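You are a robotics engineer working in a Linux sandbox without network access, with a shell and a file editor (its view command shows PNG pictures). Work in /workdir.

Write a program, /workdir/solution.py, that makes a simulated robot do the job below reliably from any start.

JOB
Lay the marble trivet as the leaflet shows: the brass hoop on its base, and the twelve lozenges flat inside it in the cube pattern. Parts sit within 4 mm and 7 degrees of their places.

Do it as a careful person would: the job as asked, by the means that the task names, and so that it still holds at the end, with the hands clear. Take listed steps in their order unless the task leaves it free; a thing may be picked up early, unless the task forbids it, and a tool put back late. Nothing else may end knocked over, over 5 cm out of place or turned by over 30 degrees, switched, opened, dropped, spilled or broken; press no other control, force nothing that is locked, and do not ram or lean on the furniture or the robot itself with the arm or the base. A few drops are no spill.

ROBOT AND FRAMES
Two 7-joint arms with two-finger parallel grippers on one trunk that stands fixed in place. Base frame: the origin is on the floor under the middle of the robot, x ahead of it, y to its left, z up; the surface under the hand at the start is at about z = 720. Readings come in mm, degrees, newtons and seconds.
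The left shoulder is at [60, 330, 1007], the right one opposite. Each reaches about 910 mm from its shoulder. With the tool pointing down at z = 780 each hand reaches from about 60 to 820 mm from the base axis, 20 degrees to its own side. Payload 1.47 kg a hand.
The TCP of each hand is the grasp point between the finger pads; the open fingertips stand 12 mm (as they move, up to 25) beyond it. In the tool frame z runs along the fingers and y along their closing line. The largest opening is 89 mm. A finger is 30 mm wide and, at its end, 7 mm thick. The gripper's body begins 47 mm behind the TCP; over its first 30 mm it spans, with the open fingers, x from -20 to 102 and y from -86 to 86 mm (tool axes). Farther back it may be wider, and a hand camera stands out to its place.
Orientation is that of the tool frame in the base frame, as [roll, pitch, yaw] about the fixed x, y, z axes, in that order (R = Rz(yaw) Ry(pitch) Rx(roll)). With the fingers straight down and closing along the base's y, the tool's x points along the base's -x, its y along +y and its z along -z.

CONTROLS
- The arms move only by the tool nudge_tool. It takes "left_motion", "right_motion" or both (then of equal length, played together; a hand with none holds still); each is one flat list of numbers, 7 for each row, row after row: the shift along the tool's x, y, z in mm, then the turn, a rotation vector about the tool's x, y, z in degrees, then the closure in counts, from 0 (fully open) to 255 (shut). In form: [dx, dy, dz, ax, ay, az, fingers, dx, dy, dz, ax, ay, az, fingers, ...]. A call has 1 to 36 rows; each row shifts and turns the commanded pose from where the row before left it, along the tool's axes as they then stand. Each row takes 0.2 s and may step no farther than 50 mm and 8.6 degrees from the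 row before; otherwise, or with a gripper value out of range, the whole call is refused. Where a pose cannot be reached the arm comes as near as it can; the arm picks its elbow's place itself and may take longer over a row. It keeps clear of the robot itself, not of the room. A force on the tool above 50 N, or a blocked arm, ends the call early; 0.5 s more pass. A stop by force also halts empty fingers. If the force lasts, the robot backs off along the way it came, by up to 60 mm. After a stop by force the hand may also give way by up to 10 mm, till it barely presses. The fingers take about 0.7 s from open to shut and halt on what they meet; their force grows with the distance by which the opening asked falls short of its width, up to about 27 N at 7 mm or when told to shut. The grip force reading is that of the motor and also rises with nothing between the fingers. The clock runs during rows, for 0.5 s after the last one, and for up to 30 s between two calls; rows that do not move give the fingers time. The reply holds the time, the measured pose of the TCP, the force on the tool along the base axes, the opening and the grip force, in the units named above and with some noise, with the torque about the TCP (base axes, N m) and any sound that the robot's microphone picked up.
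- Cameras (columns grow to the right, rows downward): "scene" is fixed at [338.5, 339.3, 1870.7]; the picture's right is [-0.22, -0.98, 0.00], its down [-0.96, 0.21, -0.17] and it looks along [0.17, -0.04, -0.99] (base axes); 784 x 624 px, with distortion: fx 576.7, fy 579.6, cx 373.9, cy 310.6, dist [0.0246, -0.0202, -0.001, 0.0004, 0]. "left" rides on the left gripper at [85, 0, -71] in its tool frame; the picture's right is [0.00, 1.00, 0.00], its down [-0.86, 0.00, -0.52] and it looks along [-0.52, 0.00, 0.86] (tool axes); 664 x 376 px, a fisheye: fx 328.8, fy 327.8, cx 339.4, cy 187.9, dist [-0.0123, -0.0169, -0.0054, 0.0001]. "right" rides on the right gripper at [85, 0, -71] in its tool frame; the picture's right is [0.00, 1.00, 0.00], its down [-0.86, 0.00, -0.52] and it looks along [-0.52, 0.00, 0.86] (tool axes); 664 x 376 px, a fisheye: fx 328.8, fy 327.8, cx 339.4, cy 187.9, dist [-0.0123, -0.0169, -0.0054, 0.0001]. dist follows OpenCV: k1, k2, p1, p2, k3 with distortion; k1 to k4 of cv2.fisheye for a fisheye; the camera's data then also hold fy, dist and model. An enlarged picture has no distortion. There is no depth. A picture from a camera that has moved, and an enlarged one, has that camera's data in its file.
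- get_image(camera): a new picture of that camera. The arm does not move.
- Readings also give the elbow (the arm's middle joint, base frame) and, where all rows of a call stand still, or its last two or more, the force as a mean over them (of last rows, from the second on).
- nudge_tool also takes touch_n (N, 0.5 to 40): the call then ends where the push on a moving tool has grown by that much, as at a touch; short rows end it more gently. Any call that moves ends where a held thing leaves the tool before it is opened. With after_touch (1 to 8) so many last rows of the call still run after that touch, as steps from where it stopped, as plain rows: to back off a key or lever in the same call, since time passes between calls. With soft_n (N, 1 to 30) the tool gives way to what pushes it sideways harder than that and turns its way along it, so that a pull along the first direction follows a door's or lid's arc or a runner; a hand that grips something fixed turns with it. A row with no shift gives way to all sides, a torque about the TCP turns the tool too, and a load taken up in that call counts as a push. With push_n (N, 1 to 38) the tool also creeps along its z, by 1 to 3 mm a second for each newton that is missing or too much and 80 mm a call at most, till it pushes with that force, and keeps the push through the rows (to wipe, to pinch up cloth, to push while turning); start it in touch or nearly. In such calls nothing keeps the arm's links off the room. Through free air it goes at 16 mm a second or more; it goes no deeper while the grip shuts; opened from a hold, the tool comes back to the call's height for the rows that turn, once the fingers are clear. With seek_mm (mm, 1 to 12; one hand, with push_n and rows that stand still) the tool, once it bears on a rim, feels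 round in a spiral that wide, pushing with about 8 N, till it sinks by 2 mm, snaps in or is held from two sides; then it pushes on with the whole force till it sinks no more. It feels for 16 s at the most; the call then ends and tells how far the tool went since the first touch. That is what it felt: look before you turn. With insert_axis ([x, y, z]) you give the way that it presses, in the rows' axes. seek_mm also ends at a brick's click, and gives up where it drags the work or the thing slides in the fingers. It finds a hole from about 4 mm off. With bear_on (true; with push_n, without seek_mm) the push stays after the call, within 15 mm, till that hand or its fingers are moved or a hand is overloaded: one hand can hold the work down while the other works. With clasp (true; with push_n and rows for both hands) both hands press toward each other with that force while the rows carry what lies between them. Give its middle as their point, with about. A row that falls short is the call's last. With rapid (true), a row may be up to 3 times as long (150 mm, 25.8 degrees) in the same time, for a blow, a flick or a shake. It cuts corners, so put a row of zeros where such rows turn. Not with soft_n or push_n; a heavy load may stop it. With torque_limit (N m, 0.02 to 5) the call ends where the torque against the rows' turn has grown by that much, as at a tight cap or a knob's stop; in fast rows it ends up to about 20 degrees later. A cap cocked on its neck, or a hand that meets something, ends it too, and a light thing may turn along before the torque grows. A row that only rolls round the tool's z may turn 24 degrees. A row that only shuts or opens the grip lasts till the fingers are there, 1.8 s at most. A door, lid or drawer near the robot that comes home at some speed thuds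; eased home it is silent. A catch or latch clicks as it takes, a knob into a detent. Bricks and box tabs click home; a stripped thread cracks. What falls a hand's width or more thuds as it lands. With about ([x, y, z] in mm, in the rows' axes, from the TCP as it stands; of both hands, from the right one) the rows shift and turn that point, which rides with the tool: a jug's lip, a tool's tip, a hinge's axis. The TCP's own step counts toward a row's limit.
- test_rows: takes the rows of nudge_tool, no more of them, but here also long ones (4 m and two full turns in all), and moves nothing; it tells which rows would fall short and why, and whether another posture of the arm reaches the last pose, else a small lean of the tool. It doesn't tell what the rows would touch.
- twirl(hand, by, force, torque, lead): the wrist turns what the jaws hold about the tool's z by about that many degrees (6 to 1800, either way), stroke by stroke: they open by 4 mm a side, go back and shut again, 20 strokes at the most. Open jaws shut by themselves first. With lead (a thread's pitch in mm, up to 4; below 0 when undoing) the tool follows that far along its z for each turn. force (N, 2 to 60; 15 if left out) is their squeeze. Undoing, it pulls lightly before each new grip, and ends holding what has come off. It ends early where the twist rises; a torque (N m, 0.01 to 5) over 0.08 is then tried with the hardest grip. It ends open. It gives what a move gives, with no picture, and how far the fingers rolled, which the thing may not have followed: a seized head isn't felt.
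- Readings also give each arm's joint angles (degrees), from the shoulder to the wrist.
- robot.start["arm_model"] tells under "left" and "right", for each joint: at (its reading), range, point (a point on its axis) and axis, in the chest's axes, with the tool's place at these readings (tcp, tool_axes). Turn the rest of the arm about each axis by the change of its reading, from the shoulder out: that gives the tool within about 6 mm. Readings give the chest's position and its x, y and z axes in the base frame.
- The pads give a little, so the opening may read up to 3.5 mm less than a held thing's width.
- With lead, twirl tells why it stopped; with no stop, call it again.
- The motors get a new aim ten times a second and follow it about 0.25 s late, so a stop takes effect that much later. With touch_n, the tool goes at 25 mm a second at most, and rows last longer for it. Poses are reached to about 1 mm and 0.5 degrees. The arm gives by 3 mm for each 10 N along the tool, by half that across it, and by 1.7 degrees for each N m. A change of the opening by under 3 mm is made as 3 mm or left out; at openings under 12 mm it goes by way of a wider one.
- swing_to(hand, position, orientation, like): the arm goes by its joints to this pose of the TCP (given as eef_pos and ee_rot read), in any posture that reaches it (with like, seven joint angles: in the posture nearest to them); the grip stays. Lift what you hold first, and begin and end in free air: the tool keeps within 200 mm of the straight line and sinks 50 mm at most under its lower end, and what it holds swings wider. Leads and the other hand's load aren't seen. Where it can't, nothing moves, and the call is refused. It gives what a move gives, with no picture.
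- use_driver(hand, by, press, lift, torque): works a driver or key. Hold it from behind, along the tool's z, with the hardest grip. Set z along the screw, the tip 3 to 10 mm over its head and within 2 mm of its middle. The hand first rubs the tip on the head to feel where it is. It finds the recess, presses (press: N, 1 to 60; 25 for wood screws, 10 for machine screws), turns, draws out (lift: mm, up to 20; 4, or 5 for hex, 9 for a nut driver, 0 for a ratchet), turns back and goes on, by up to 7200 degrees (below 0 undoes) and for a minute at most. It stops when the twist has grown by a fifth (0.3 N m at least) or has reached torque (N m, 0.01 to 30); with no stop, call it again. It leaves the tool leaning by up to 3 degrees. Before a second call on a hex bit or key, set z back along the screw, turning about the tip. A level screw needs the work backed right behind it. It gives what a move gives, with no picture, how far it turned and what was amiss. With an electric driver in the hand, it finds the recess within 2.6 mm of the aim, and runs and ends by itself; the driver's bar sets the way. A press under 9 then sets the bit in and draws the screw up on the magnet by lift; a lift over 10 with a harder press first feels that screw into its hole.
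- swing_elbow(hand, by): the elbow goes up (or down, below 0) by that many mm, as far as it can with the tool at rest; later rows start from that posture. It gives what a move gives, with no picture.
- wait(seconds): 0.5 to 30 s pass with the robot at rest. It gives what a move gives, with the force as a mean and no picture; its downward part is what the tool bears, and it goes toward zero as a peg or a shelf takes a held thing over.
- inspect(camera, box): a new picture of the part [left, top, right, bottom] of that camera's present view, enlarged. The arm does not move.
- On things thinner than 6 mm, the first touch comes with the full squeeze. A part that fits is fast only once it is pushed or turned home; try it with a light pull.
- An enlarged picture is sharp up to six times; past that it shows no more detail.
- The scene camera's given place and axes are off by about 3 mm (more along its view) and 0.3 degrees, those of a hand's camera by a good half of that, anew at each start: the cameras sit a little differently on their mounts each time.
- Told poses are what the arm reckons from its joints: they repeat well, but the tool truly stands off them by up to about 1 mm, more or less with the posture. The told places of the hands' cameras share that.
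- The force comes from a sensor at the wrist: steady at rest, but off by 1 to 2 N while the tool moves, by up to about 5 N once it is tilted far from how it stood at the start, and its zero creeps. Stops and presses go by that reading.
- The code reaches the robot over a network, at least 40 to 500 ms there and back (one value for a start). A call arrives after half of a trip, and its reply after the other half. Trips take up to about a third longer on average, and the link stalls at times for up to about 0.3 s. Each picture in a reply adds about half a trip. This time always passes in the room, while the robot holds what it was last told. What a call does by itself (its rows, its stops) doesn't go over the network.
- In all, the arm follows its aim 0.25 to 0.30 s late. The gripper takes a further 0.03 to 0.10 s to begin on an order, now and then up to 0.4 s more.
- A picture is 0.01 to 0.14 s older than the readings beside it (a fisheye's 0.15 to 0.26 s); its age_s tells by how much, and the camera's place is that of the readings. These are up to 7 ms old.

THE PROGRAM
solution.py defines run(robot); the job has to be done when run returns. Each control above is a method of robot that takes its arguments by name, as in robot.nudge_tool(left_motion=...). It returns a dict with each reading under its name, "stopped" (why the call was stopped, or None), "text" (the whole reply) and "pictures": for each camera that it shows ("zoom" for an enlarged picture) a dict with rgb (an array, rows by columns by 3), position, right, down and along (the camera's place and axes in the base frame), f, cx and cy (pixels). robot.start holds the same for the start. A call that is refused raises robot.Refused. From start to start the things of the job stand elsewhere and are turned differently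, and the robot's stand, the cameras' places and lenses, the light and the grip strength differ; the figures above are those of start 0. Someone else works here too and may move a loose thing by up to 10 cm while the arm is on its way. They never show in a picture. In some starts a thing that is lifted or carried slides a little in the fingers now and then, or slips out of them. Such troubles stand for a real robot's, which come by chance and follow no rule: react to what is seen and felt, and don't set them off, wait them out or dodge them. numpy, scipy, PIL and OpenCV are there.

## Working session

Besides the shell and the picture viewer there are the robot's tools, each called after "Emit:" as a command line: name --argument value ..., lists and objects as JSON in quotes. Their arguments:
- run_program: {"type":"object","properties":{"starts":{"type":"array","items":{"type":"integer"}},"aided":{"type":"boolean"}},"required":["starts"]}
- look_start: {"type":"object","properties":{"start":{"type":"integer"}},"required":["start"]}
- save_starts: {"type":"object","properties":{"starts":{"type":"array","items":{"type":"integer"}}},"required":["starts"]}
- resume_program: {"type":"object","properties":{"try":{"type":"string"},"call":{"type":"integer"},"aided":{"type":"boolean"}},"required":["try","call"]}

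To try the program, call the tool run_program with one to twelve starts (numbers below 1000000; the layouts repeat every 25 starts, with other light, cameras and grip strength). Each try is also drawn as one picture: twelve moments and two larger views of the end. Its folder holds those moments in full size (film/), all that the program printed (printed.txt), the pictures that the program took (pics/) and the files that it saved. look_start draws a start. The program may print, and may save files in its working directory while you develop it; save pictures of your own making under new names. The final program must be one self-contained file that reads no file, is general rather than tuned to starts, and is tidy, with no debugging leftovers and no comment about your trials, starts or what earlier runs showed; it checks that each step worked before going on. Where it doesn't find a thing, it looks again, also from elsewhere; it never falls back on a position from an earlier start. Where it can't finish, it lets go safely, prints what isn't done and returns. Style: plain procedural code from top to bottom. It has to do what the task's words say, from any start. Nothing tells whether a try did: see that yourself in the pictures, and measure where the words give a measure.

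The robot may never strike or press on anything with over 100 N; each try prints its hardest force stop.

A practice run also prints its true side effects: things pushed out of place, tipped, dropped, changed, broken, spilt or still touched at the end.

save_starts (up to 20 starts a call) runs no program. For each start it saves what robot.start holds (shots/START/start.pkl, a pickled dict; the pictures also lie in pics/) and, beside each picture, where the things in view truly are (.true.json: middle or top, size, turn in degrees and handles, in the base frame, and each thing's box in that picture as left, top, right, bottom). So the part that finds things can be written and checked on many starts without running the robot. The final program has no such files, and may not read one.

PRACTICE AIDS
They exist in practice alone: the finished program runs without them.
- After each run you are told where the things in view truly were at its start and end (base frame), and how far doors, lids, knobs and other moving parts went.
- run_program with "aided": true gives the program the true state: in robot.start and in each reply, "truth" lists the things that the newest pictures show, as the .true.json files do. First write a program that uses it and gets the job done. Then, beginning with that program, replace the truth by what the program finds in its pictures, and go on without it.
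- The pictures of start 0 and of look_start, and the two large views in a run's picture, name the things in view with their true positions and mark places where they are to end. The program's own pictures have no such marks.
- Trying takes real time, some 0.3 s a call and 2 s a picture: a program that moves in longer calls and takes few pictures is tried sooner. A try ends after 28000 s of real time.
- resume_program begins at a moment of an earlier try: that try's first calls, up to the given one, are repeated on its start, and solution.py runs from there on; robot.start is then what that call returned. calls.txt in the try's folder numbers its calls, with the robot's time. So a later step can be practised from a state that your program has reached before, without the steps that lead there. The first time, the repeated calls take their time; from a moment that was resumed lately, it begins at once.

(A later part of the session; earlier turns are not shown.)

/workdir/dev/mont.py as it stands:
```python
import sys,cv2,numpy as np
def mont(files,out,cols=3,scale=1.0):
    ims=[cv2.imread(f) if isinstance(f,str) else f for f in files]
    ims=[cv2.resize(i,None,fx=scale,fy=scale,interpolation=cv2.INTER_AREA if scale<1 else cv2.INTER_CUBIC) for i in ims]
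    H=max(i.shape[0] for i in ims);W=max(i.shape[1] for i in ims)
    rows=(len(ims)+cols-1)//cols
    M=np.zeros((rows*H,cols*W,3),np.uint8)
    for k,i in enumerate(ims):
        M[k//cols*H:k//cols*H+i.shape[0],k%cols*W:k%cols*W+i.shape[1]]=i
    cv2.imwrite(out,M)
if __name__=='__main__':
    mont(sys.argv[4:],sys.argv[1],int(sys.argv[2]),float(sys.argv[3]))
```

View /workdir/runs/027_start211/film.png

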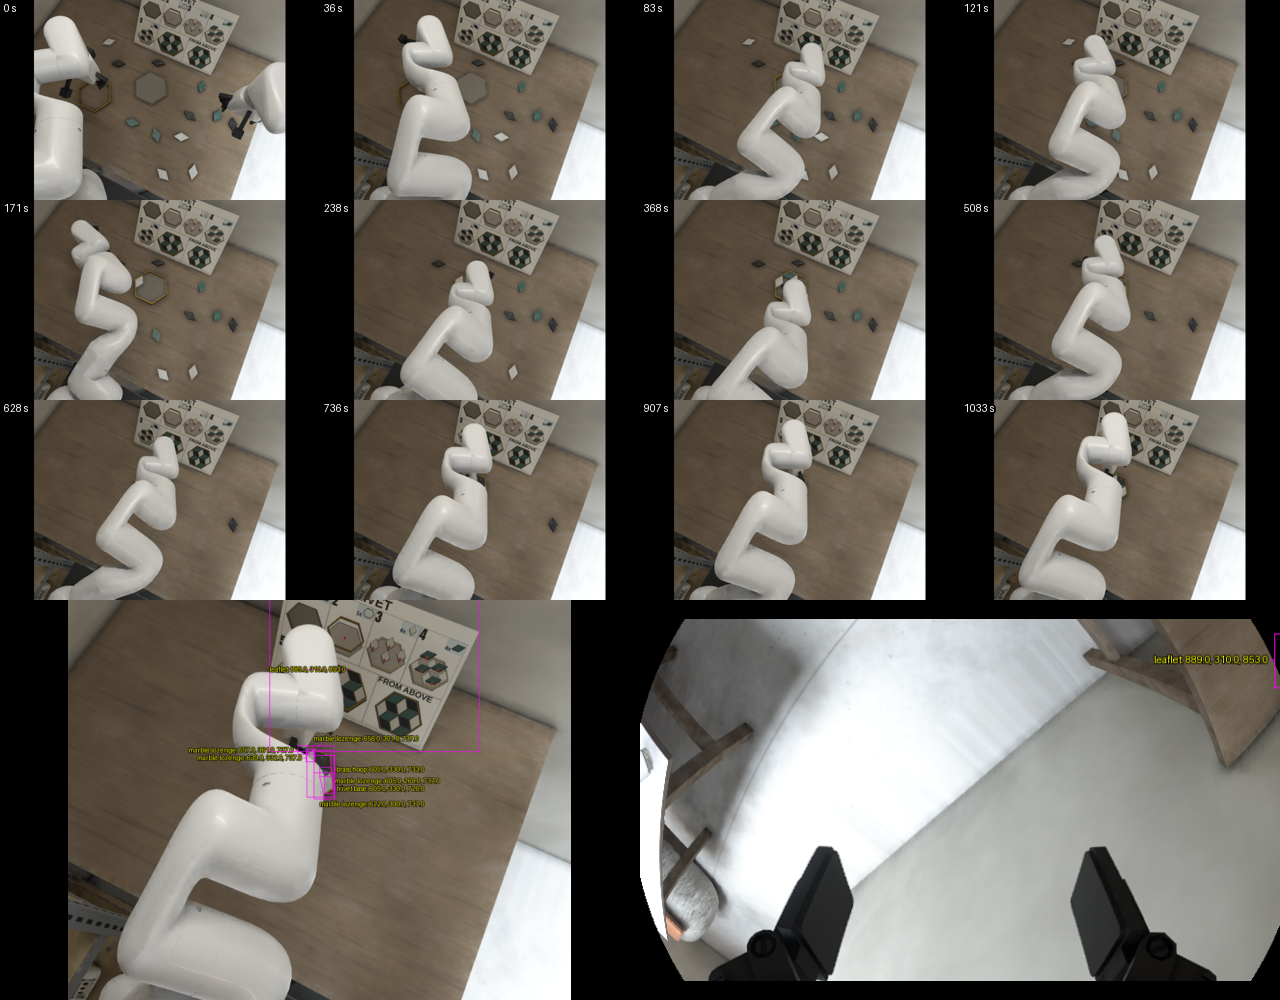

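Emit:
run_program --starts '[218,220,223,205,213,224]' --aided false

```text
start 218: the program ran to its end; ended at 783 s after 563 calls; force stops 0; side effects: none; picture: runs/028_start218/film.png
truly, at the start (base frame, mm): brass hoop middle [440.0, 603.0, 726.0], turned 40.0 degrees; marble lozenge middle [588.0, -83.0, 725.0], turned 151.0 degrees; marble lozenge middle [425.0, 277.0, 725.0], turned -121.0 degrees; marble lozenge middle [722.0, 142.0, 725.0], turned -155.0 degrees; marble lozenge middle [596.0, 12.0, 725.0], turned 35.0 degrees; marble lozenge middle [500.0, 150.0, 725.0], turned 94.0 degrees; marble lozenge middle [656.0, 536.0, 725.0], turned 178.0 degrees; marble lozenge middle [360.0, 186.0, 725.0], turned 1.0 degrees; marble lozenge middle [740.0, 432.0, 725.0], turned -85.0 degrees; marble lozenge middle [707.0, -28.0, 725.0], turned -50.0 degrees; marble lozenge middle [776.0, 591.0, 725.0], turned -129.0 degrees; marble lozenge middle [626.0, 129.0, 725.0], turned 128.0 degrees; marble lozenge middle [419.0, 116.0, 725.0], turned -165.0 degrees; trivet base middle [605.0, 330.0, 726.0], turned -90.0 degrees
truly, at the end (base frame, mm): brass hoop middle [606.0, 330.0, 733.0], turned 30.0 degrees; marble lozenge middle [589.0, 360.0, 737.0], turned 120.0 degrees; marble lozenge middle [606.0, 390.0, 737.0], turned 180.0 degrees; marble lozenge middle [554.0, 361.0, 737.0], turned -121.0 degrees; marble lozenge middle [554.0, 301.0, 737.0], turned 120.0 degrees; marble lozenge middle [606.0, 270.0, 737.0], turned 0.0 degrees; marble lozenge middle [658.0, 299.0, 737.0], turned -120.0 degrees; marble lozenge middle [641.0, 330.0, 737.0], turned 0.0 degrees; marble lozenge middle [624.0, 360.0, 737.0], turned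 -120.0 degrees; marble lozenge middle [623.0, 299.0, 737.0], turned -60.0 degrees; marble lozenge middle [571.0, 330.0, 737.0], turned 180.0 degrees; marble lozenge middle [588.0, 300.0, 737.0], turned -119.0 degrees; marble lozenge middle [658.0, 360.0, 737.0], turned -60.0 degrees; trivet base middle [605.0, 330.0, 726.0], turned -90.0 degrees; leaflet middle [889.0, 310.0, 853.0], turned -90.0 degrees
The trivet is laid.

start 220: the program ran to its end; ended at 715 s after 596 calls; force stops 0; side effects: none; picture: runs/028_start220/film.png
truly, at the start (base frame, mm): brass hoop middle [547.0, 590.0, 726.0], turned -177.0 degrees; marble lozenge middle [353.0, 110.0, 725.0], turned 88.0 degrees; marble lozenge middle [461.0, 462.0, 725.0], turned -152.0 degrees; marble lozenge middle [607.0, -6.0, 725.0], turned 32.0 degrees; marble lozenge middle [473.0, -44.0, 725.0], turned -6.0 degrees; marble lozenge middle [475.0, 255.0, 725.0], turned -34.0 degrees; marble lozenge middle [685.0, 475.0, 725.0], turned -61.0 degrees; marble lozenge middle [696.0, -32.0, 725.0], turned 112.0 degrees; marble lozenge middle [736.0, 310.0, 725.0], turned -58.0 degrees; marble lozenge middle [605.0, 108.0, 725.0], turned -47.0 degrees; marble lozenge middle [793.0, 623.0, 725.0], turned -43.0 degrees; marble lozenge middle [713.0, 156.0, 725.0], turned 91.0 degrees; marble lozenge middle [507.0, 163.0, 725.0], turned -143.0 degrees; trivet base middle [605.0, 330.0, 726.0], turned -90.0 degrees
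truly, at the end (base frame, mm): brass hoop middle [605.0, 330.0, 733.0], turned 150.0 degrees; marble lozenge middle [623.0, 300.0, 737.0], turned 119.0 degrees; marble lozenge middle [605.0, 271.0, 737.0], turned 180.0 degrees; marble lozenge middle [554.0, 361.0, 737.0], turned 59.0 degrees; marble lozenge middle [589.0, 360.0, 737.0], turned 120.0 degrees; marble lozenge middle [606.0, 390.0, 737.0], turned 0.0 degrees; marble lozenge middle [589.0, 301.0, 737.0], turned -121.0 degrees; marble lozenge middle [571.0, 330.0, 737.0], turned 180.0 degrees; marble lozenge middle [623.0, 360.0, 737.0], turned -120.0 degrees; marble lozenge middle [554.0, 301.0, 737.0], turned -60.0 degrees; marble lozenge middle [641.0, 330.0, 737.0], turned 0.0 degrees; marble lozenge middle [658.0, 300.0, 737.0], turned 60.0 degrees; marble lozenge middle [657.0, 360.0, 737.0], turned -61.0 degrees; trivet base middle [605.0, 330.0, 726.0], turned -90.0 degrees; leaflet middle [889.0, 310.0, 853.0], turned -90.0 degrees
The trivet is laid.

start 223: the program ran to its end; ended at 2059 s after 1460 calls; force stops 0; side effects: none; picture: runs/028_start223/film.png
truly, at the start (base frame, mm): brass hoop middle [528.0, 601.0, 726.0], turned 161.0 degrees; marble lozenge middle [460.0, 280.0, 725.0], turned -102.0 degrees; marble lozenge middle [419.0, 176.0, 725.0], turned 176.0 degrees; marble lozenge middle [692.0, -30.0, 725.0], turned -39.0 degrees; marble lozenge middle [511.0, 61.0, 725.0], turned 124.0 degrees; marble lozenge middle [424.0, 451.0, 725.0], turned 99.0 degrees; marble lozenge middle [673.0, 492.0, 725.0], turned -79.0 degrees; marble lozenge middle [381.0, 29.0, 725.0], turned -89.0 degrees; marble lozenge middle [747.0, 321.0, 725.0], turned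 -66.0 degrees; marble lozenge middle [521.0, 161.0, 725.0], turned -74.0 degrees; marble lozenge middle [785.0, 642.0, 725.0], turned -143.0 degrees; marble lozenge middle [604.0, 165.0, 725.0], turned -1.0 degrees; marble lozenge middle [564.0, -69.0, 725.0], turned 92.0 degrees; trivet base middle [605.0, 330.0, 726.0], turned -90.0 degrees
truly, at the end (base frame, mm): brass hoop middle [605.0, 330.0, 733.0], turned 150.0 degrees; marble lozenge middle [460.0, 280.0, 725.0], turned -102.0 degrees; marble lozenge middle [606.0, 271.0, 737.0], turned 180.0 degrees; marble lozenge middle [692.0, -30.0, 725.0], turned -39.0 degrees; marble lozenge middle [511.0, 61.0, 725.0], turned 124.0 degrees; marble lozenge middle [606.0, 390.0, 737.0], turned -1.0 degrees; marble lozenge middle [673.0, 492.0, 725.0], turned -79.0 degrees; marble lozenge middle [641.0, 330.0, 737.0], turned 0.0 degrees; marble lozenge middle [747.0, 321.0, 725.0], turned -66.0 degrees; marble lozenge middle [521.0, 161.0, 725.0], turned -74.0 degrees; marble lozenge middle [627.0, 512.0, 737.0], turned -129.0 degrees; marble lozenge middle [604.0, 165.0, 725.0], turned -1.0 degrees; marble lozenge middle [564.0, -69.0, 725.0], turned 92.0 degrees; trivet base middle [605.0, 330.0, 726.0], turned -90.0 degrees; leaflet middle [891.0, 264.0, 853.0], turned -90.0 degrees
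Setback: stopped (left hand): the held thing left the tool; the commanded pose is now the measured one
Setback: stopped (left hand): the held thing left the tool; the commanded pose is now the measured one
Setback: no white lozenge is in sight
Setback: no white lozenge is in sight
Setback: no white lozenge is in sight
Setback: no white lozenge is in sight
Setback: no white lozenge is in sight
Setback: no white lozenge is in sight
Setback: no white lozenge is in sight
Setback: no white lozenge is in sight
Setback: no white lozenge is in sight
Setback: no white lozenge is in sight
Setback: no white lozenge is in sight
Not done:  9 lozenges are not laid.

start 205: the program ran to its end; ended at 972 s after 733 calls; force stops 0; side effects: none; picture: runs/028_start205/film.png
truly, at the start (base frame, mm): brass hoop middle [594.0, 522.0, 726.0], turned 85.0 degrees; marble lozenge middle [418.0, 125.0, 725.0], turned 110.0 degrees; marble lozenge middle [451.0, 243.0, 725.0], turned -110.0 degrees; marble lozenge middle [648.0, -5.0, 725.0], turned -20.0 degrees; marble lozenge middle [412.0, 422.0, 725.0], turned 82.0 degrees; marble lozenge middle [411.0, 9.0, 725.0], turned 102.0 degrees; marble lozenge middle [735.0, 453.0, 725.0], turned 122.0 degrees; marble lozenge middle [532.0, -20.0, 725.0], turned -167.0 degrees; marble lozenge middle [723.0, 278.0, 725.0], turned -98.0 degrees; marble lozenge middle [502.0, 116.0, 725.0], turned 64.0 degrees; marble lozenge middle [838.0, 611.0, 725.0], turned 126.0 degrees; marble lozenge middle [717.0, 140.0, 725.0], turned 119.0 degrees; marble lozenge middle [774.0, 39.0, 725.0], turned 18.0 degrees; trivet base middle [605.0, 330.0, 726.0], turned -90.0 degrees
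truly, at the end (base frame, mm): brass hoop middle [605.0, 330.0, 733.0], turned 90.0 degrees; marble lozenge middle [623.0, 301.0, 737.0], turned 119.0 degrees; marble lozenge middle [606.0, 391.0, 737.0], turned 180.0 degrees; marble lozenge middle [553.0, 361.0, 737.0], turned 59.0 degrees; marble lozenge middle [658.0, 360.0, 737.0], turned 120.0 degrees; marble lozenge middle [571.0, 332.0, 737.0], turned 180.0 degrees; marble lozenge middle [586.0, 301.0, 737.0], turned 60.0 degrees; marble lozenge middle [605.0, 269.0, 737.0], turned 180.0 degrees; marble lozenge middle [623.0, 361.0, 737.0], turned -121.0 degrees; marble lozenge middle [552.0, 302.0, 737.0], turned 120.0 degrees; marble lozenge middle [639.0, 332.0, 737.0], turned 179.0 degrees; marble lozenge middle [657.0, 301.0, 737.0], turned 59.0 degrees; marble lozenge middle [588.0, 362.0, 737.0], turned 120.0 degrees; trivet base middle [605.0, 330.0, 726.0], turned -90.0 degrees; leaflet middle [887.0, 311.0, 853.0], turned -89.0 degrees
Setback: a lozenge does not lie flat in its cell
Setback: a fallen lozenge was not caught
The trivet is laid.

start 213: the program ran to its end; ended at 1161 s after 798 calls; force stops 0; side effects: none; picture: runs/028_start213/film.png
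truly, at the start (base frame, mm): brass hoop middle [580.0, 606.0, 726.0], turned 86.0 degrees; marble lozenge middle [413.0, 106.0, 725.0], turned 97.0 degrees; marble lozenge middle [496.0, 280.0, 725.0], turned -43.0 degrees; marble lozenge middle [724.0, 68.0, 725.0], turned -25.0 degrees; marble lozenge middle [591.0, 186.0, 725.0], turned 78.0 degrees; marble lozenge middle [463.0, 193.0, 725.0], turned -172.0 degrees; marble lozenge middle [702.0, 482.0, 725.0], turned -74.0 degrees; marble lozenge middle [704.0, -105.0, 725.0], turned -140.0 degrees; marble lozenge middle [779.0, 441.0, 725.0], turned 100.0 degrees; marble lozenge middle [535.0, -92.0, 725.0], turned 25.0 degrees; marble lozenge middle [754.0, 618.0, 725.0], turned 27.0 degrees; marble lozenge middle [531.0, -13.0, 725.0], turned -170.0 degrees; marble lozenge middle [836.0, -4.0, 725.0], turned 84.0 degrees; trivet base middle [655.0, 330.0, 726.0], turned -90.0 degrees
truly, at the end (base frame, mm): brass hoop middle [653.0, 330.0, 733.0], turned 30.0 degrees; marble lozenge middle [603.0, 301.0, 737.0], turned 120.0 degrees; marble lozenge middle [654.0, 391.0, 737.0], turned 0.0 degrees; marble lozenge middle [706.0, 302.0, 737.0], turned 61.0 degrees; marble lozenge middle [706.0, 361.0, 737.0], turned 121.0 degrees; marble lozenge middle [654.0, 271.0, 737.0], turned 180.0 degrees; marble lozenge middle [672.0, 360.0, 737.0], turned -119.0 degrees; marble lozenge middle [620.0, 331.0, 737.0], turned -179.0 degrees; marble lozenge middle [637.0, 301.0, 737.0], turned 61.0 degrees; marble lozenge middle [638.0, 361.0, 737.0], turned 120.0 degrees; marble lozenge middle [689.0, 331.0, 737.0], turned 0.0 degrees; marble lozenge middle [603.0, 361.0, 737.0], turned -119.0 degrees; marble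 lozenge middle [672.0, 301.0, 737.0], turned 120.0 degrees; trivet base middle [654.0, 330.0, 726.0], turned -90.0 degrees; leaflet middle [948.0, 328.0, 853.0], turned -90.0 degrees
Setback: a lozenge does not lie flat in its cell
Setback: a fallen lozenge was not caught
The trivet is laid.

start 224: the program ran to its end; ended at 902 s after 613 calls; force stops 0; side effects: none; picture: runs/028_start224/film.png
truly, at the start (base frame, mm): brass hoop middle [542.0, 662.0, 726.0], turned -140.0 degrees; marble lozenge middle [538.0, 85.0, 725.0], turned -180.0 degrees; marble lozenge middle [509.0, 373.0, 725.0], turned -75.0 degrees; marble lozenge middle [760.0, 101.0, 725.0], turned -18.0 degrees; marble lozenge middle [520.0, 235.0, 725.0], turned -160.0 degrees; marble lozenge middle [616.0, 137.0, 725.0], turned 89.0 degrees; marble lozenge middle [720.0, 543.0, 725.0], turned 54.0 degrees; marble lozenge middle [388.0, 134.0, 725.0], turned -62.0 degrees; marble lozenge middle [477.0, 469.0, 725.0], turned -116.0 degrees; marble lozenge middle [619.0, -15.0, 725.0], turned 32.0 degrees; marble lozenge middle [793.0, 736.0, 725.0], turned 113.0 degrees; marble lozenge middle [678.0, 225.0, 725.0], turned -167.0 degrees; marble lozenge middle [432.0, 5.0, 725.0], turned 90.0 degrees; trivet base middle [655.0, 380.0, 726.0], turned -90.0 degrees
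truly, at the end (base frame, mm): brass hoop middle [655.0, 380.0, 733.0], turned -150.0 degrees; marble lozenge middle [604.0, 350.0, 737.0], turned 120.0 degrees; marble lozenge middle [656.0, 440.0, 737.0], turned 180.0 degrees; marble lozenge middle [603.0, 411.0, 737.0], turned 60.0 degrees; marble lozenge middle [707.0, 411.0, 737.0], turned -60.0 degrees; marble lozenge middle [655.0, 319.0, 737.0], turned 0.0 degrees; marble lozenge middle [639.0, 351.0, 737.0], turned 60.0 degrees; marble lozenge middle [690.0, 381.0, 737.0], turned 0.0 degrees; marble lozenge middle [708.0, 351.0, 737.0], turned -120.0 degrees; marble lozenge middle [673.0, 352.0, 737.0], turned 120.0 degrees; marble lozenge middle [621.0, 380.0, 737.0], turned 0.0 degrees; marble lozenge middle [673.0, 411.0, 737.0], turned -120.0 degrees; marble lozenge middle [638.0, 410.0, 737.0], turned 120.0 degrees; trivet base middle [655.0, 380.0, 726.0], turned -90.0 degrees; leaflet middle [898.0, 390.0, 853.0], turned -86.0 degrees
The trivet is laid.
```

```bash
cd /workdir && ls runs/028_start223/pics | grep -c png; ls runs/028_start223/pics | grep png | sed -n 1,70p | tr '\n' ' '; echo; grep -n -i "stopped\|left the tool" runs/028_start223/calls.txt | grep -v "as was asked" | head; head -5 runs/028_start223/calls.txt | cut -c1-250; cat dev/pics.py; cat dev/log.py | head -120
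```

```text
259
000_left.png 000_right.png 000_scene.png 013_left.png 018_left.png 022_left.png 027_left.png 033_zoom.png 038_zoom.png 053_zoom.png 057_zoom.png 066_zoom.png 073_zoom.png 077_zoom.png 080_zoom.png 096_zoom.png 1004_left.png 1008_left.png 1012_left.png 1017_left.png 1022_zoom.png 102_zoom.png 1031_left.png 1035_left.png 1039_left.png 1043_left.png 1048_zoom.png 1052_zoom.png 1056_zoom.png 1069_left.png 1073_left.png 1077_left.png 1081_left.png 1086_zoom.png 1090_zoom.png 1094_zoom.png 1106_left.png 1110_left.png 1114_left.png 1118_left.png 111_zoom.png 1123_zoom.png 1133_left.png 1137_left.png 1141_left.png 1145_left.png 1150_zoom.png 1154_zoom.png 1158_zoom.png 115_zoom.png 1170_left.png 1174_left.png 1178_left.png 1182_left.png 1188_zoom.png 1192_zoom.png 1196_zoom.png 1208_left.png 1212_left.png 1216_left.png 1220_left.png 1225_zoom.png 1234_left.png 1238_left.png 1242_left.png 1246_left.png 1252_zoom.png 1256_zoom.png 1260_zoom.png 1272_left.png 
1 3.6 s nudge_tool
2 6.3 s nudge_tool
3 11.7 s swing_to
4 13.1 s wait
5 14.0 s nudge_tool
import sys,glob,cv2
sys.path.insert(0,'/workdir/dev')
from mont import mont
run=sys.argv[1]
C=sorted(glob.glob(f'/workdir/runs/{run}/pics/*_zoom.png')+glob.glob(f'/workdir/runs/{run}/pics/*_left.png'),key=lambda c:int(c.split('/')[-1].split('_')[0]))
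ims=[cv2.convertScaleAbs(cv2.imread(C[int(k)]),alpha=1.3) for k in sys.argv[4:]]
mont(ims,'/workdir/dev/a.png',int(sys.argv[2]),float(sys.argv[3]))


# ---- development logging
import pickle as _pk, time as _tm, sys as _sys
_LOG = open("log.txt", "w")
np.set_printoptions(precision=2, suppress=True, linewidth=200)
_n = [0, 0]
def _say(*a):
    print(f"[{_n[0]} p{_n[1]} {state['reading']['time_s']:.0f}s]", *a, file=_LOG, flush=True)
def _p(T):
    r = Rotation.from_matrix(T[:3, :3] @ frame(0, 0, 0, -yaw_of(T))[:3, :3]).as_rotvec(degrees=True)
    return f"({T[0,3]:.2f} {T[1,3]:.2f} {T[2,3]:.2f} yaw {yaw_of(T):.2f} tilt {tilt_of(T):.2f})"
_call = call
def call(control, **a):
    _n[0] += 1
    _n[1] += control in ('inspect', 'get_image')
    r = _call(control, **a)
    if r.get("stopped"): _say("STOP", control, r["stopped"][:110], r["left_wrist_force"])
    if "sound" in r["text"].lower() or "heard" in r["text"].lower(): _say("SOUND", [l for l in r["text"].split("\n") if "sound" in l.lower() or "heard" in l.lower()])
    return r
_fit = fit
_fits = []
def fit(picture, shape, pose, *a, **k):
    out = _fit(picture, shape, pose, *a, **k)
    name = "TILE" if shape is TILE else "TOP" if shape is TILE_TOP else "HOOP" if shape is HOOP else "BASE" if shape is BASE else "TRIV"
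    A = frame(0, 0, 0, k.get("yaw", 0))[:3, :3].T
    _say("fit", _sys._getframe(1).f_code.co_name, name, _p(out[0]), "d", A @ (out[0][:3, 3] - pose[:3, 3]), A @ turn_between(pose, out[0]), f"share {out[1]:.2f}")
    _fits.append(dict(n=_n[0], pic=_n[1], who=_sys._getframe(1).f_code.co_name, name=name, shape=shape, pose=pose, a=a, k=k, out=out, cam=picture["pose"], fingers=picture["fingers"], tool=measured(), gap=finger_gap()))
    return out
_glide = glide
def glide(goal, *a, **k):
    out = _glide(goal, *a, **k)
    who = _sys._getframe(1).f_code.co_name
    if who in ("settle", "feel_down"):
        _say("  ", who, "aim", state["aim"][:3, 3], "off", measured()[:3, 3] - state["aim"][:3, 3], turn_between(state["aim"], measured()), "F", state["reading"]["left_wrist_force"])
    return out
_settle = settle
def settle(goal, *a, **k):
    n = _n[0]
    _settle(goal, *a, **k)
    _say("settled in", _n[0] - n, measured()[:3, 3] - goal[:3, 3], turn_between(goal, measured()))
def _wrap(name, after=None):
    f = globals()[name]
    def g(*a, **k):
        _say(">>", name, *[_p(x) if isinstance(x, np.ndarray) and x.shape == (4, 4) else x for x in a if not isinstance(x, dict)])
        try:
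            out = f(*a, **k)
        except Setback as e:
            _say("SETBACK in", name, e); raise
        if after: _say("<<", name, after(out))
        return out
    globals()[name] = g
_L = lambda: {k: np.array([*(p[:2, 3] - CELLS[k][1:3]), wrap(yaw_of(p) - CELLS[k][3], 180)]) for k, p in state["laid"].items()}
_wrap("survey", lambda o: (state["leaflet"] is not None and _p(state["leaflet"]), state["base"] is not None and _p(state["base"]), state["hoop"] is not None and _p(state["hoop"]), " ".join(f"{p['colour'][0]}{p['pose'][0,3]:.0f},{p['pose'][1,3]:.0f}" for p in state["loose"]), [b[:2, 3] for b in state["blots"]]))
_wrap("calibrate", lambda o: (state["camera error"], state["table"]))
_wrap("take", lambda o: (finger_gap(), state["reading"]["left_grip_force"], state["reading"]["left_wrist_torque"]))
_wrap("touch_top", lambda o: round(float(o), 2))
_wrap("measure_laid", lambda o: str(_L()).replace("array", ""))
_wrap("belongs_inside", lambda o: o)
_wrap("find_stray", lambda o: o is not None and _p(o))
for _f in ("lay_hoop", "lay_tile", "set_down", "insert_tile", "let_go", "drag", "lift_off", "widen", "shift_laid", "fetch_stray", "slide", "sort_in", "take_stock"): _wrap(_f)
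_unknown = unknown_outline
_strays = []
def unknown_outline(picture, middle, radius, known):
    out = _unknown(picture, middle, radius, known)
    _say("unknown", _p(out[0]), round(out[1], 2))
    _strays.append(dict(n=_n[0], pic=_n[1], cam=picture["pose"], fingers=picture["fingers"], middle=middle, radius=radius, known=known, out=out, truth=state["reading"].get("truth")))
    return out
_run = run
def run(robot):
    try:
        _run(robot)
    finally:
        _pk.dump(_fits, open("fits.pkl", "wb")); _pk.dump(_strays, open("strays.pkl", "wb"))
        _say("laid", str(_L()).replace("array", ""))
```

View /workdir/runs/028_start223/film.png

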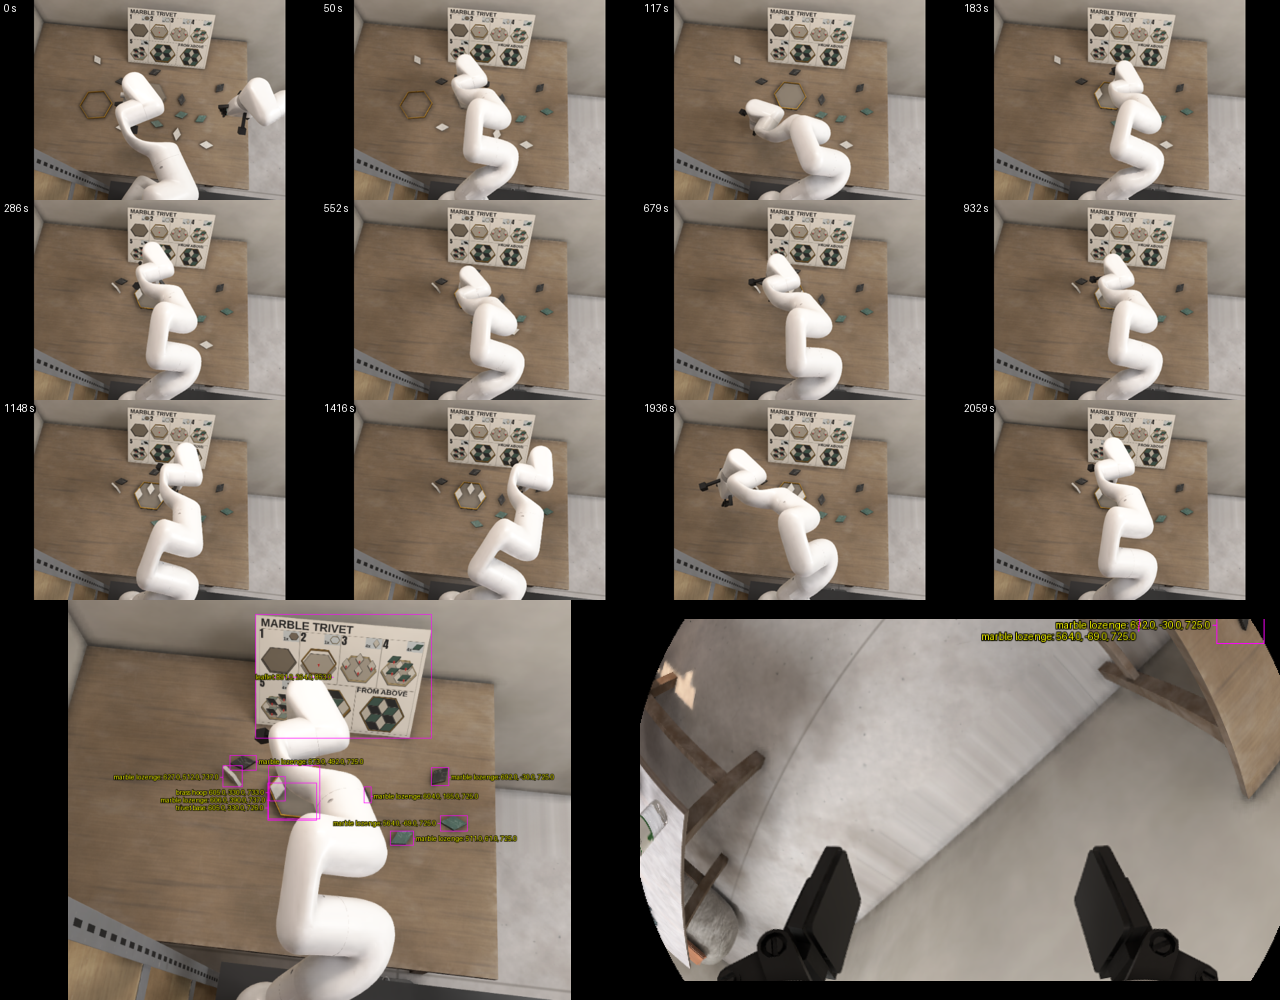

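```bash
cd /workdir && python3 - <<'P'
import glob
C=sorted(glob.glob('runs/028_start223/pics/*_zoom.png')+glob.glob('runs/028_start223/pics/*_left.png'),key=lambda c:int(c.split('/')[-1].split('_')[0]))
print([(i,c.split('/')[-1][:-4]) for i,c in enumerate(C)][:75])
P
sed -n 175,260p runs/028_start223/calls.txt | tr '\n' ';'
```

```text
[(0, '000_left'), (1, '013_left'), (2, '018_left'), (3, '022_left'), (4, '027_left'), (5, '033_zoom'), (6, '038_zoom'), (7, '053_zoom'), (8, '057_zoom'), (9, '066_zoom'), (10, '073_zoom'), (11, '077_zoom'), (12, '080_zoom'), (13, '096_zoom'), (14, '102_zoom'), (15, '111_zoom'), (16, '115_zoom'), (17, '139_zoom'), (18, '146_zoom'), (19, '155_zoom'), (20, '158_zoom'), (21, '176_zoom'), (22, '185_zoom'), (23, '204_zoom'), (24, '221_left'), (25, '226_left'), (26, '230_left'), (27, '234_left'), (28, '240_zoom'), (29, '245_zoom'), (30, '251_zoom'), (31, '270_left'), (32, '274_left'), (33, '278_left'), (34, '282_left'), (35, '288_zoom'), (36, '293_zoom'), (37, '298_zoom'), (38, '316_left'), (39, '320_left'), (40, '324_left'), (41, '328_left'), (42, '334_zoom'), (43, '340_zoom'), (44, '354_left'), (45, '358_left'), (46, '363_left'), (47, '367_left'), (48, '372_zoom'), (49, '376_zoom'), (50, '381_zoom'), (51, '399_left'), (52, '403_left'), (53, '407_left'), (54, '411_left'), (55, '417_zoom'), (56, '421_zoom'), (57, '425_zoom'), (58, '443_left'), (59, '447_left'), (60, '451_left'), (61, '456_left'), (62, '461_zoom'), (63, '467_zoom'), (64, '477_zoom'), (65, '480_zoom'), (66, '508_zoom'), (67, '517_left'), (68, '521_left'), (69, '525_left'), (70, '529_left'), (71, '535_zoom'), (72, '539_zoom'), (73, '543_zoom'), (74, '555_left')]
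175 236.3 s nudge_tool;176 237.8 s nudge_tool;177 238.8 s swing_to;178 240.3 s swing_to;179 241.8 s wait;180 242.6 s nudge_tool;181 244.3 s nudge_tool;182 247.0 s nudge_tool;183 248.5 s swing_to;184 249.9 s swing_to;185 251.4 s swing_to;186 253.0 s swing_to;187 254.1 s wait;188 254.2 s get_image;189 255.8 s swing_to;190 257.1 s swing_to;191 258.3 s wait;192 258.4 s get_image;193 259.8 s swing_to;194 261.3 s swing_to;195 262.5 s wait;196 262.6 s get_image;197 264.0 s swing_to;198 265.1 s swing_to;199 266.3 s wait;200 266.4 s get_image;201 271.1 s swing_to;202 272.2 s swing_to;203 273.5 s swing_to;204 274.6 s wait;205 274.7 s inspect;206 277.0 s nudge_tool;207 278.2 s swing_to;208 280.3 s swing_to;209 281.4 s wait;210 281.6 s inspect;211 283.4 s nudge_tool;212 284.6 s swing_to;213 286.0 s swing_to;214 287.1 s wait;215 287.2 s inspect;216 289.7 s nudge_tool;217 292.0 s swing_to;218 294.3 s swing_to;219 299.4 s nudge_tool;220 300.6 s nudge_tool;221 302.0 s nudge_tool;222 302.9 s nudge_tool;223 304.1 s swing_to;224 309.2 s nudge_tool;225 310.5 s nudge_tool;226 312.4 s nudge_tool;227 315.1 s nudge_tool;228 316.8 s swing_to;229 318.6 s swing_to;230 320.3 s swing_to;231 321.4 s wait;232 321.6 s get_image;233 323.2 s swing_to;234 325.2 s swing_to;235 326.3 s wait;236 326.5 s get_image;237 327.8 s swing_to;238 329.9 s swing_to;239 331.0 s wait;240 331.1 s get_image;241 332.4 s swing_to;242 333.7 s swing_to;243 334.8 s wait;244 334.9 s get_image;245 339.8 s swing_to;246 341.1 s swing_to;247 342.2 s swing_to;248 343.4 s wait;249 343.5 s inspect;250 345.8 s nudge_tool;251 347.0 s swing_to;252 348.2 s swing_to;253 349.3 s wait;254 349.5 s inspect;255 350.5 s nudge_tool;256 351.8 s swing_to;257 353.0 s swing_to;258 354.1 s wait;259 354.2 s inspect;260 356.5 s nudge_tool;
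```

```bash
cd /workdir && python3 dev/pics.py 028_start223 3 0.62 23 25 26 27 29 30 33 36 37 40 42 43
```

```text
(no output)
```

View /workdir/dev/a.png

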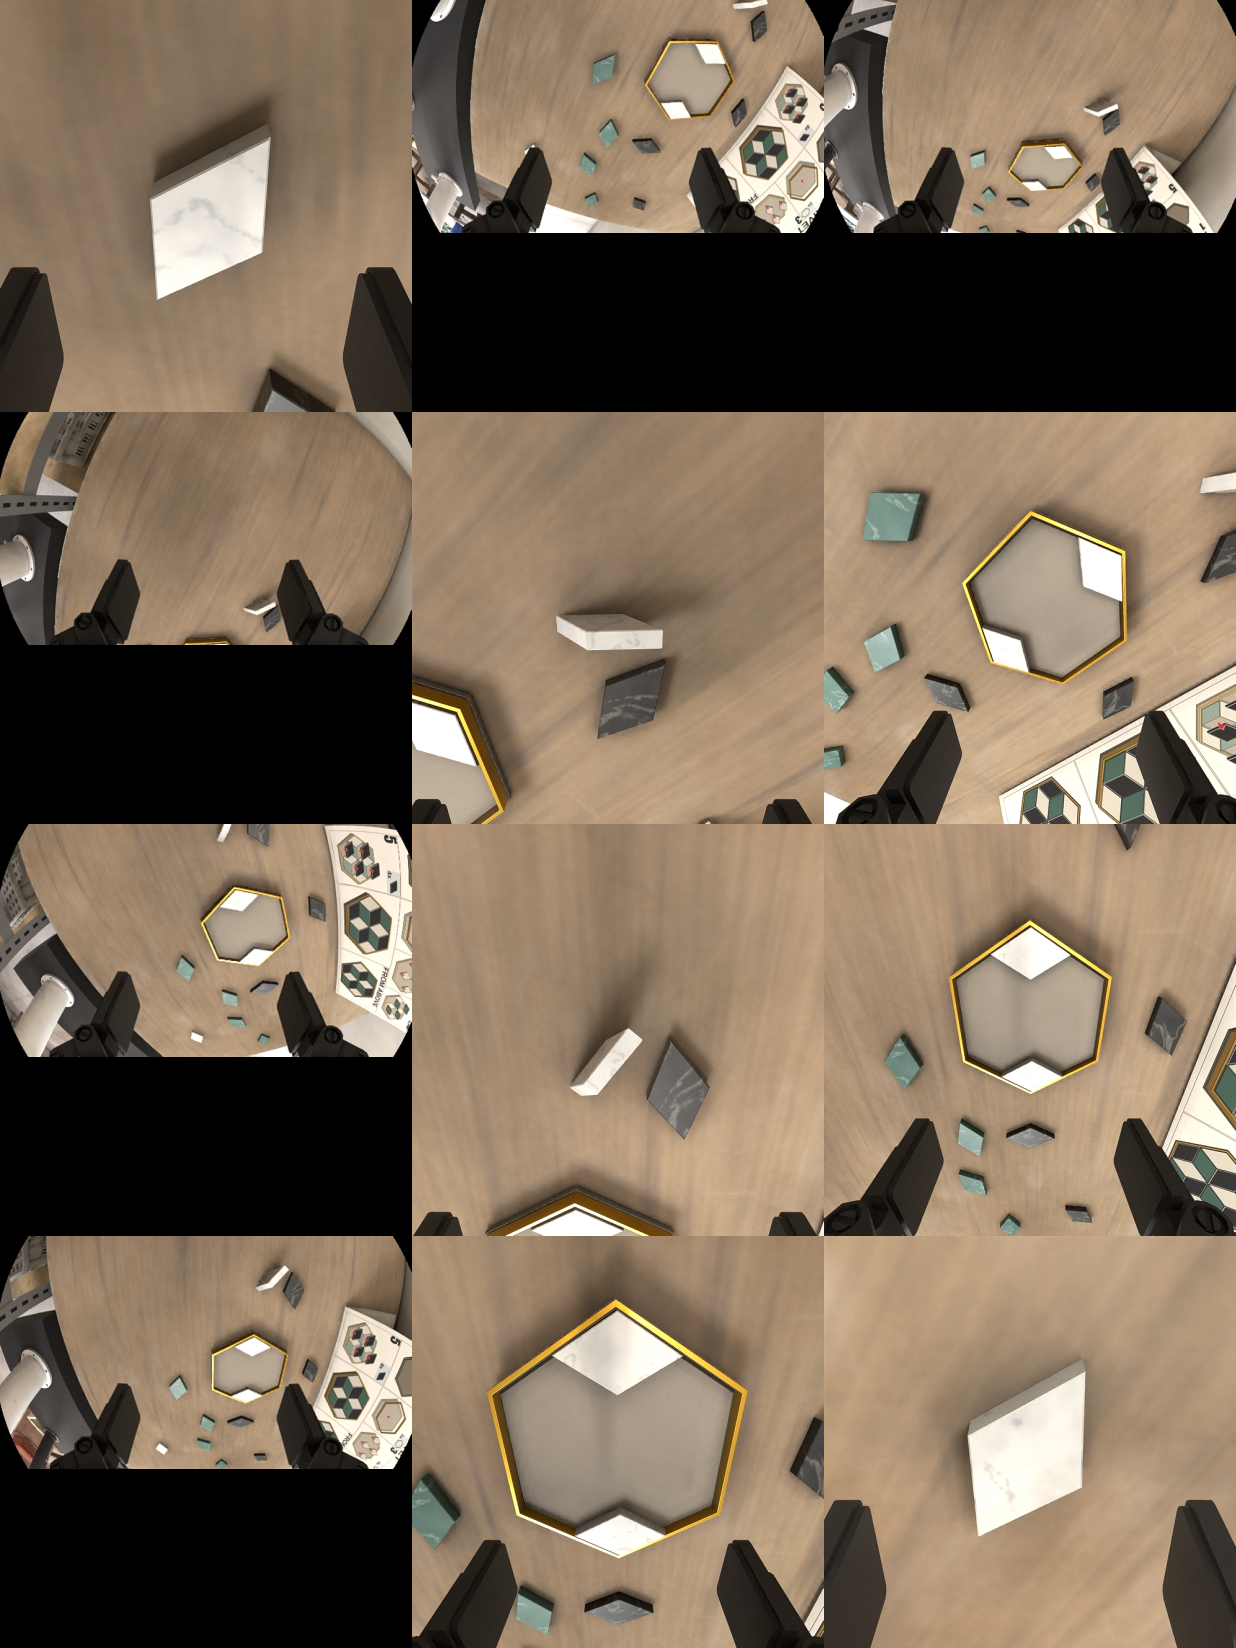

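```bash
cd /workdir && grep -n "insert_tile 10" runs/026_start121/log.txt; awk '/insert_tile 10/{f=1} f{print; c++} c>60{exit}' runs/026_start121/log.txt | cut -c1-190 | grep -v "settle aim"; grep -B1 "insert_tile 10" runs/026_start121/log.txt | head -0; grep "<< measure_laid" runs/026_start121/log.txt | awk -F'[][]' '{print}' | grep -E "p7[6-9]|p8[0-9]" | tail -4 | cut -c1-600
```

```text
549:[649 p79 840s] >> insert_tile 10
[649 p79 840s] >> insert_tile 10
[653 p80 844s] fit measure_held TILE (658.26 299.27 753.33 yaw 60.62 tilt 0.20) d [-0.13 -0.06 -0.56] [ 0.02 -0.1   0.02] share 0.68
[653 p80 844s] fit measure_held TILE (657.84 299.04 752.80 yaw 60.78 tilt 0.26) d [-0.61 -0.04 -1.09] [0.01 0.36 0.18] share 0.70
[653 p80 844s] fit measure_trivet TRIV (605.06 328.90 726.69 yaw -89.75 tilt 0.01) d [-0.5   0.06  0.  ] [-0.01 -0.    0.19] share 0.59
[654 p80 845s] settled in 1 [-0.15 -0.12 -0.45] [ 0.12 -0.16 -0.07]
[656 p81 846s] fit measure_held TILE (657.32 299.11 744.93 yaw 60.67 tilt 0.21) d [-0.19  0.16 -0.4 ] [0.02 0.41 0.05] share 0.72
[656 p81 846s] fit measure_held TILE (657.07 298.97 744.63 yaw 60.82 tilt 0.56) d [-0.48  0.16 -0.7 ] [-0.01  0.76  0.2 ] share 0.73
[656 p81 846s] fit measure_trivet TRIV (605.14 328.64 726.69 yaw -89.55 tilt 0.01) d [ 0.08 -0.26  0.01] [-0.01  0.01  0.21] share 0.54
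[662 p81 852s] settled in 6 [-0.09  0.09  0.74] [-0.09 -0.16 -0.03]
[663 p81 855s] STOP nudge_tool stopped in row 10 (left hand): the force on the tool changed by as much as was asked; the commanded pose now l [0.0, -0.4, -0.1]
[663 p81 855s]    feel_down aim [658.74 299.86 769.5 ] off [0.06 0.14 0.  ] [-0.06 -0.    0.05] F [0.0, -0.4, -0.1]
[664 p81 856s] STOP nudge_tool stopped in row 3 (left hand): the force on the tool changed by as much as was asked; the commanded pose now li [-0.1, -0.3, 0.3]
[664 p81 856s]    feel_down aim [658.74 299.86 769.5 ] off [0.16 0.14 0.  ] [-0.06 -0.    0.05] F [-0.1, -0.3, 0.3]
[664 p81 856s] >> let_go
[666 p81 858s] >> touch_top (657.34 299.05 731.68 yaw 60.45 tilt 0.00) 9
[670 p81 864s] STOP nudge_tool stopped in row 4 (left hand): the force on the tool changed by as much as was asked; the commanded pose now li [0.0, -0.5, 0.1]
[670 p81 864s]    feel_down aim [657.34 299.05 772.3 ] off [ 0.26 -0.05  0.  ] [-0.04  0.14 -0.15] F [0.0, -0.5, 0.1]
[671 p81 865s] STOP nudge_tool stopped in row 3 (left hand): the force on the tool changed by as much as was asked; the commanded pose now li [0.0, -0.5, 0.0]
[671 p81 865s]    feel_down aim [657.34 299.05 772.3 ] off [0.26 0.05 0.  ] [-0.04  0.14 -0.15] F [0.0, -0.5, 0.0]
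[671 p81 865s] << touch_top 6.18
[672 p81 867s] STOP nudge_tool stopped in row 8 (left hand): the force on the tool changed by as much as was asked; the commanded pose now li [-0.8, -0.5, 0.9]
[673 p81 868s] >> touch_top (657.34 299.05 731.68 yaw 60.45 tilt 0.00) 9
[676 p81 872s] STOP nudge_tool stopped in row 4 (left hand): the force on the tool changed by as much as was asked; the commanded pose now li [0.2, -0.3, 0.1]
[676 p81 872s]    feel_down aim [657.34 299.05 772.4 ] off [0.06 0.35 0.  ] [-0.04  0.14 -0.15] F [0.2, -0.3, 0.1]
[677 p81 873s] STOP nudge_tool stopped in row 3 (left hand): the force on the tool changed by as much as was asked; the commanded pose now li [0.0, -0.3, 0.1]
[677 p81 873s]    feel_down aim [657.34 299.05 772.4 ] off [-0.04  0.35  0.  ] [-0.04  0.14 -0.15] F [0.0, -0.3, 0.1]
[677 p81 873s] << touch_top 6.28
[678 p81 876s] STOP nudge_tool stopped in row 8 (left hand): the force on the tool changed by as much as was asked; the commanded pose now li [-0.9, -0.3, 1.2]
[679 p81 877s] SETBACK in lay_tile a lozenge does not lie flat in its cell
[679 p81 877s] >> take_stock
[681 p81 879s] >> survey
[700 p85 902s] << survey ('(802.00 376.00 719.68 yaw 2.00 tilt 0.00)', '(605.17 328.80 719.69 yaw 29.94 tilt 0.01)', '(606.00 328.00 719.68 yaw 28.00 tilt 0.00)', 'b800,12', [])
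[705 p86 910s] fit measure_trivet TRIV (605.60 328.77 726.70 yaw -89.93 tilt 0.01) d [0.46 0.13 0.02] [-0.01  0.01 -0.38] share 0.67
[705 p86 910s] >> measure_laid [0, 1, 2, 3, 4, 5, 6, 7, 8, 9] 2.0
[705 p86 910s] fit measure_laid TOP (605.63 389.37 731.69 yaw -0.42 tilt 0.00) d [0.09 0.04 0.  ] [-0.   -0.   -0.05] share 0.53
[705 p86 910s] fit measure_laid TOP (605.77 268.53 731.68 yaw -0.32 tilt 0.00) d [ 1.02 -0.28  0.  ] [-0.    0.    0.31] share 0.72
[705 p86 910s] fit measure_laid TOP (640.77 329.09 731.68 yaw -0.77 tilt 0.00) d [-0.04  0.03  0.  ] [-0.   -0.    0.11] share 0.67
[705 p86 910s] fit measure_laid TOP (570.85 328.84 731.68 yaw -0.25 tilt 0.00) d [ 0.12 -0.09  0.  ] [-0.    0.   -0.13] share 0.68
[705 p86 910s] fit measure_laid TOP (657.92 359.37 731.68 yaw -60.25 tilt 0.00) d [0.06 0.01 0.  ] [-0.   -0.   -0.07] share 0.66
[705 p86 910s] fit measure_laid TOP (553.42 299.35 731.68 yaw -60.07 tilt 0.00) d [-0.22 -0.14  0.  ] [-0.    0.   -0.22] share 0.73
[705 p86 910s] fit measure_laid TOP (624.17 299.31 731.68 yaw -60.77 tilt 0.00) d [-0.09  0.06  0.  ] [-0.    0.    0.05] share 0.79
[705 p86 910s] fit measure_laid TOP (588.44 358.88 731.68 yaw -60.21 tilt 0.00) d [ 0.04  0.03 -0.  ] [ 0.  0. -0.] share 0.67
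[705 p86 910s] fit measure_laid TOP (623.10 359.72 731.68 yaw 59.97 tilt 0.00) d [0.06 0.01 0.  ] [-0.   -0.   -0.07] share 0.71
[705 p86 910s] fit measure_laid TOP (589.61 299.32 731.68 yaw 58.74 tilt 0.00) d [ 0.09  0.23 -0.  ] [0.   0.   0.07] share 0.72
[705 p86 910s] << measure_laid {0: ([-0.6 ,  0.11, -0.49]), 1: ([ 0.24,  0.09, -0.4 ]), 2: ([-0.28,  0.53, -0.84]), 3: ([-0.11, -0.11, -0.32]), 4: ([-0.53,  0.4 , -0.32]), 5: ([-0.64, -0.25,
[705 p86 910s] >> find_stray (605.60 328.77 731.68 yaw -89.93 tilt 0.00) 115
[709 p87 914s] unknown (549.60 364.77 737.68 yaw 60.00 tilt 0.00) 0.18
[709 p87 914s] << find_stray False
[709 p87 914s] >> fetch_stray (657.60 298.83 731.68 yaw 60.07 tilt 0.00)
[709 p87 914s] >> touch_top (657.60 298.83 731.68 yaw 60.07 tilt 0.00) 20.0
[712 p87 921s] STOP nudge_tool stopped in row 13 (left hand): the force on the tool changed by as much as was asked; the commanded pose now l [-0.1, -0.6, 0.3]
[712 p87 921s]    feel_down aim [657.6  298.83 772.3 ] off [-0.3   0.97  0.  ] [-0.04  0.14  0.13] F [-0.1, -0.6, 0.3]
[713 p87 922s] STOP nudge_tool stopped in row 3 (left hand): the force on the tool changed by as much as was asked; the commanded pose now li [-0.5, -0.5, 0.3]
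[713 p87 922s]    feel_down aim [657.6  298.83 772.2 ] off [-0.5   0.97  0.  ] [-0.04  0.14  0.13] F [-0.5, -0.5, 0.3]
[640 p78 828s] << measure_laid {0: ([-0.55,  0.03, -0.44]), 1: ([ 0.18,  0.11, -0.4 ]), 2: ([-0.25,  0.58, -0.95]), 3: ([-0.09, -0.21, -0.19]), 4: ([-0.53,  0.34, -0.25]), 5: ([-0.61, -0.23, -0.16]), 6: ([-0.5 ,  1.3 , -0.72]), 7: ([-0.1 ,  0.16, -0.28]), 8: ([-0.92,  0.16, -0.02]), 9: ([-0.34,  1.2 , -1.4 ])}
[640 p78 828s] << measure_laid {0: ([-0.55,  0.03, -0.44]), 1: ([-0.04, -0.93, -0.7 ]), 2: ([-0.25,  0.58, -0.95]), 3: ([-0.2 , -0.23, -0.2 ]), 4: ([-0.53,  0.34, -0.25]), 5: ([-0.78, -0.03,  0.08]), 6: ([-0.46,  1.3 , -0.88]), 7: ([-0.1 ,  0.16, -0.28]), 8: ([-0.92,  0.16, -0.02]), 9: ([-0.34,  1.2 , -1.4 ])}
[705 p86 910s] << measure_laid {0: ([-0.6 ,  0.11, -0.49]), 1: ([ 0.24,  0.09, -0.4 ]), 2: ([-0.28,  0.53, -0.84]), 3: ([-0.11, -0.11, -0.32]), 4: ([-0.53,  0.4 , -0.32]), 5: ([-0.64, -0.25, -0.14]), 6: ([-0.52,  1.21, -0.84]), 7: ([-0.14,  0.19, -0.29]), 8: ([-0.93,  0.22, -0.1 ]), 9: ([-0.57,  1.3 , -1.33])}
```

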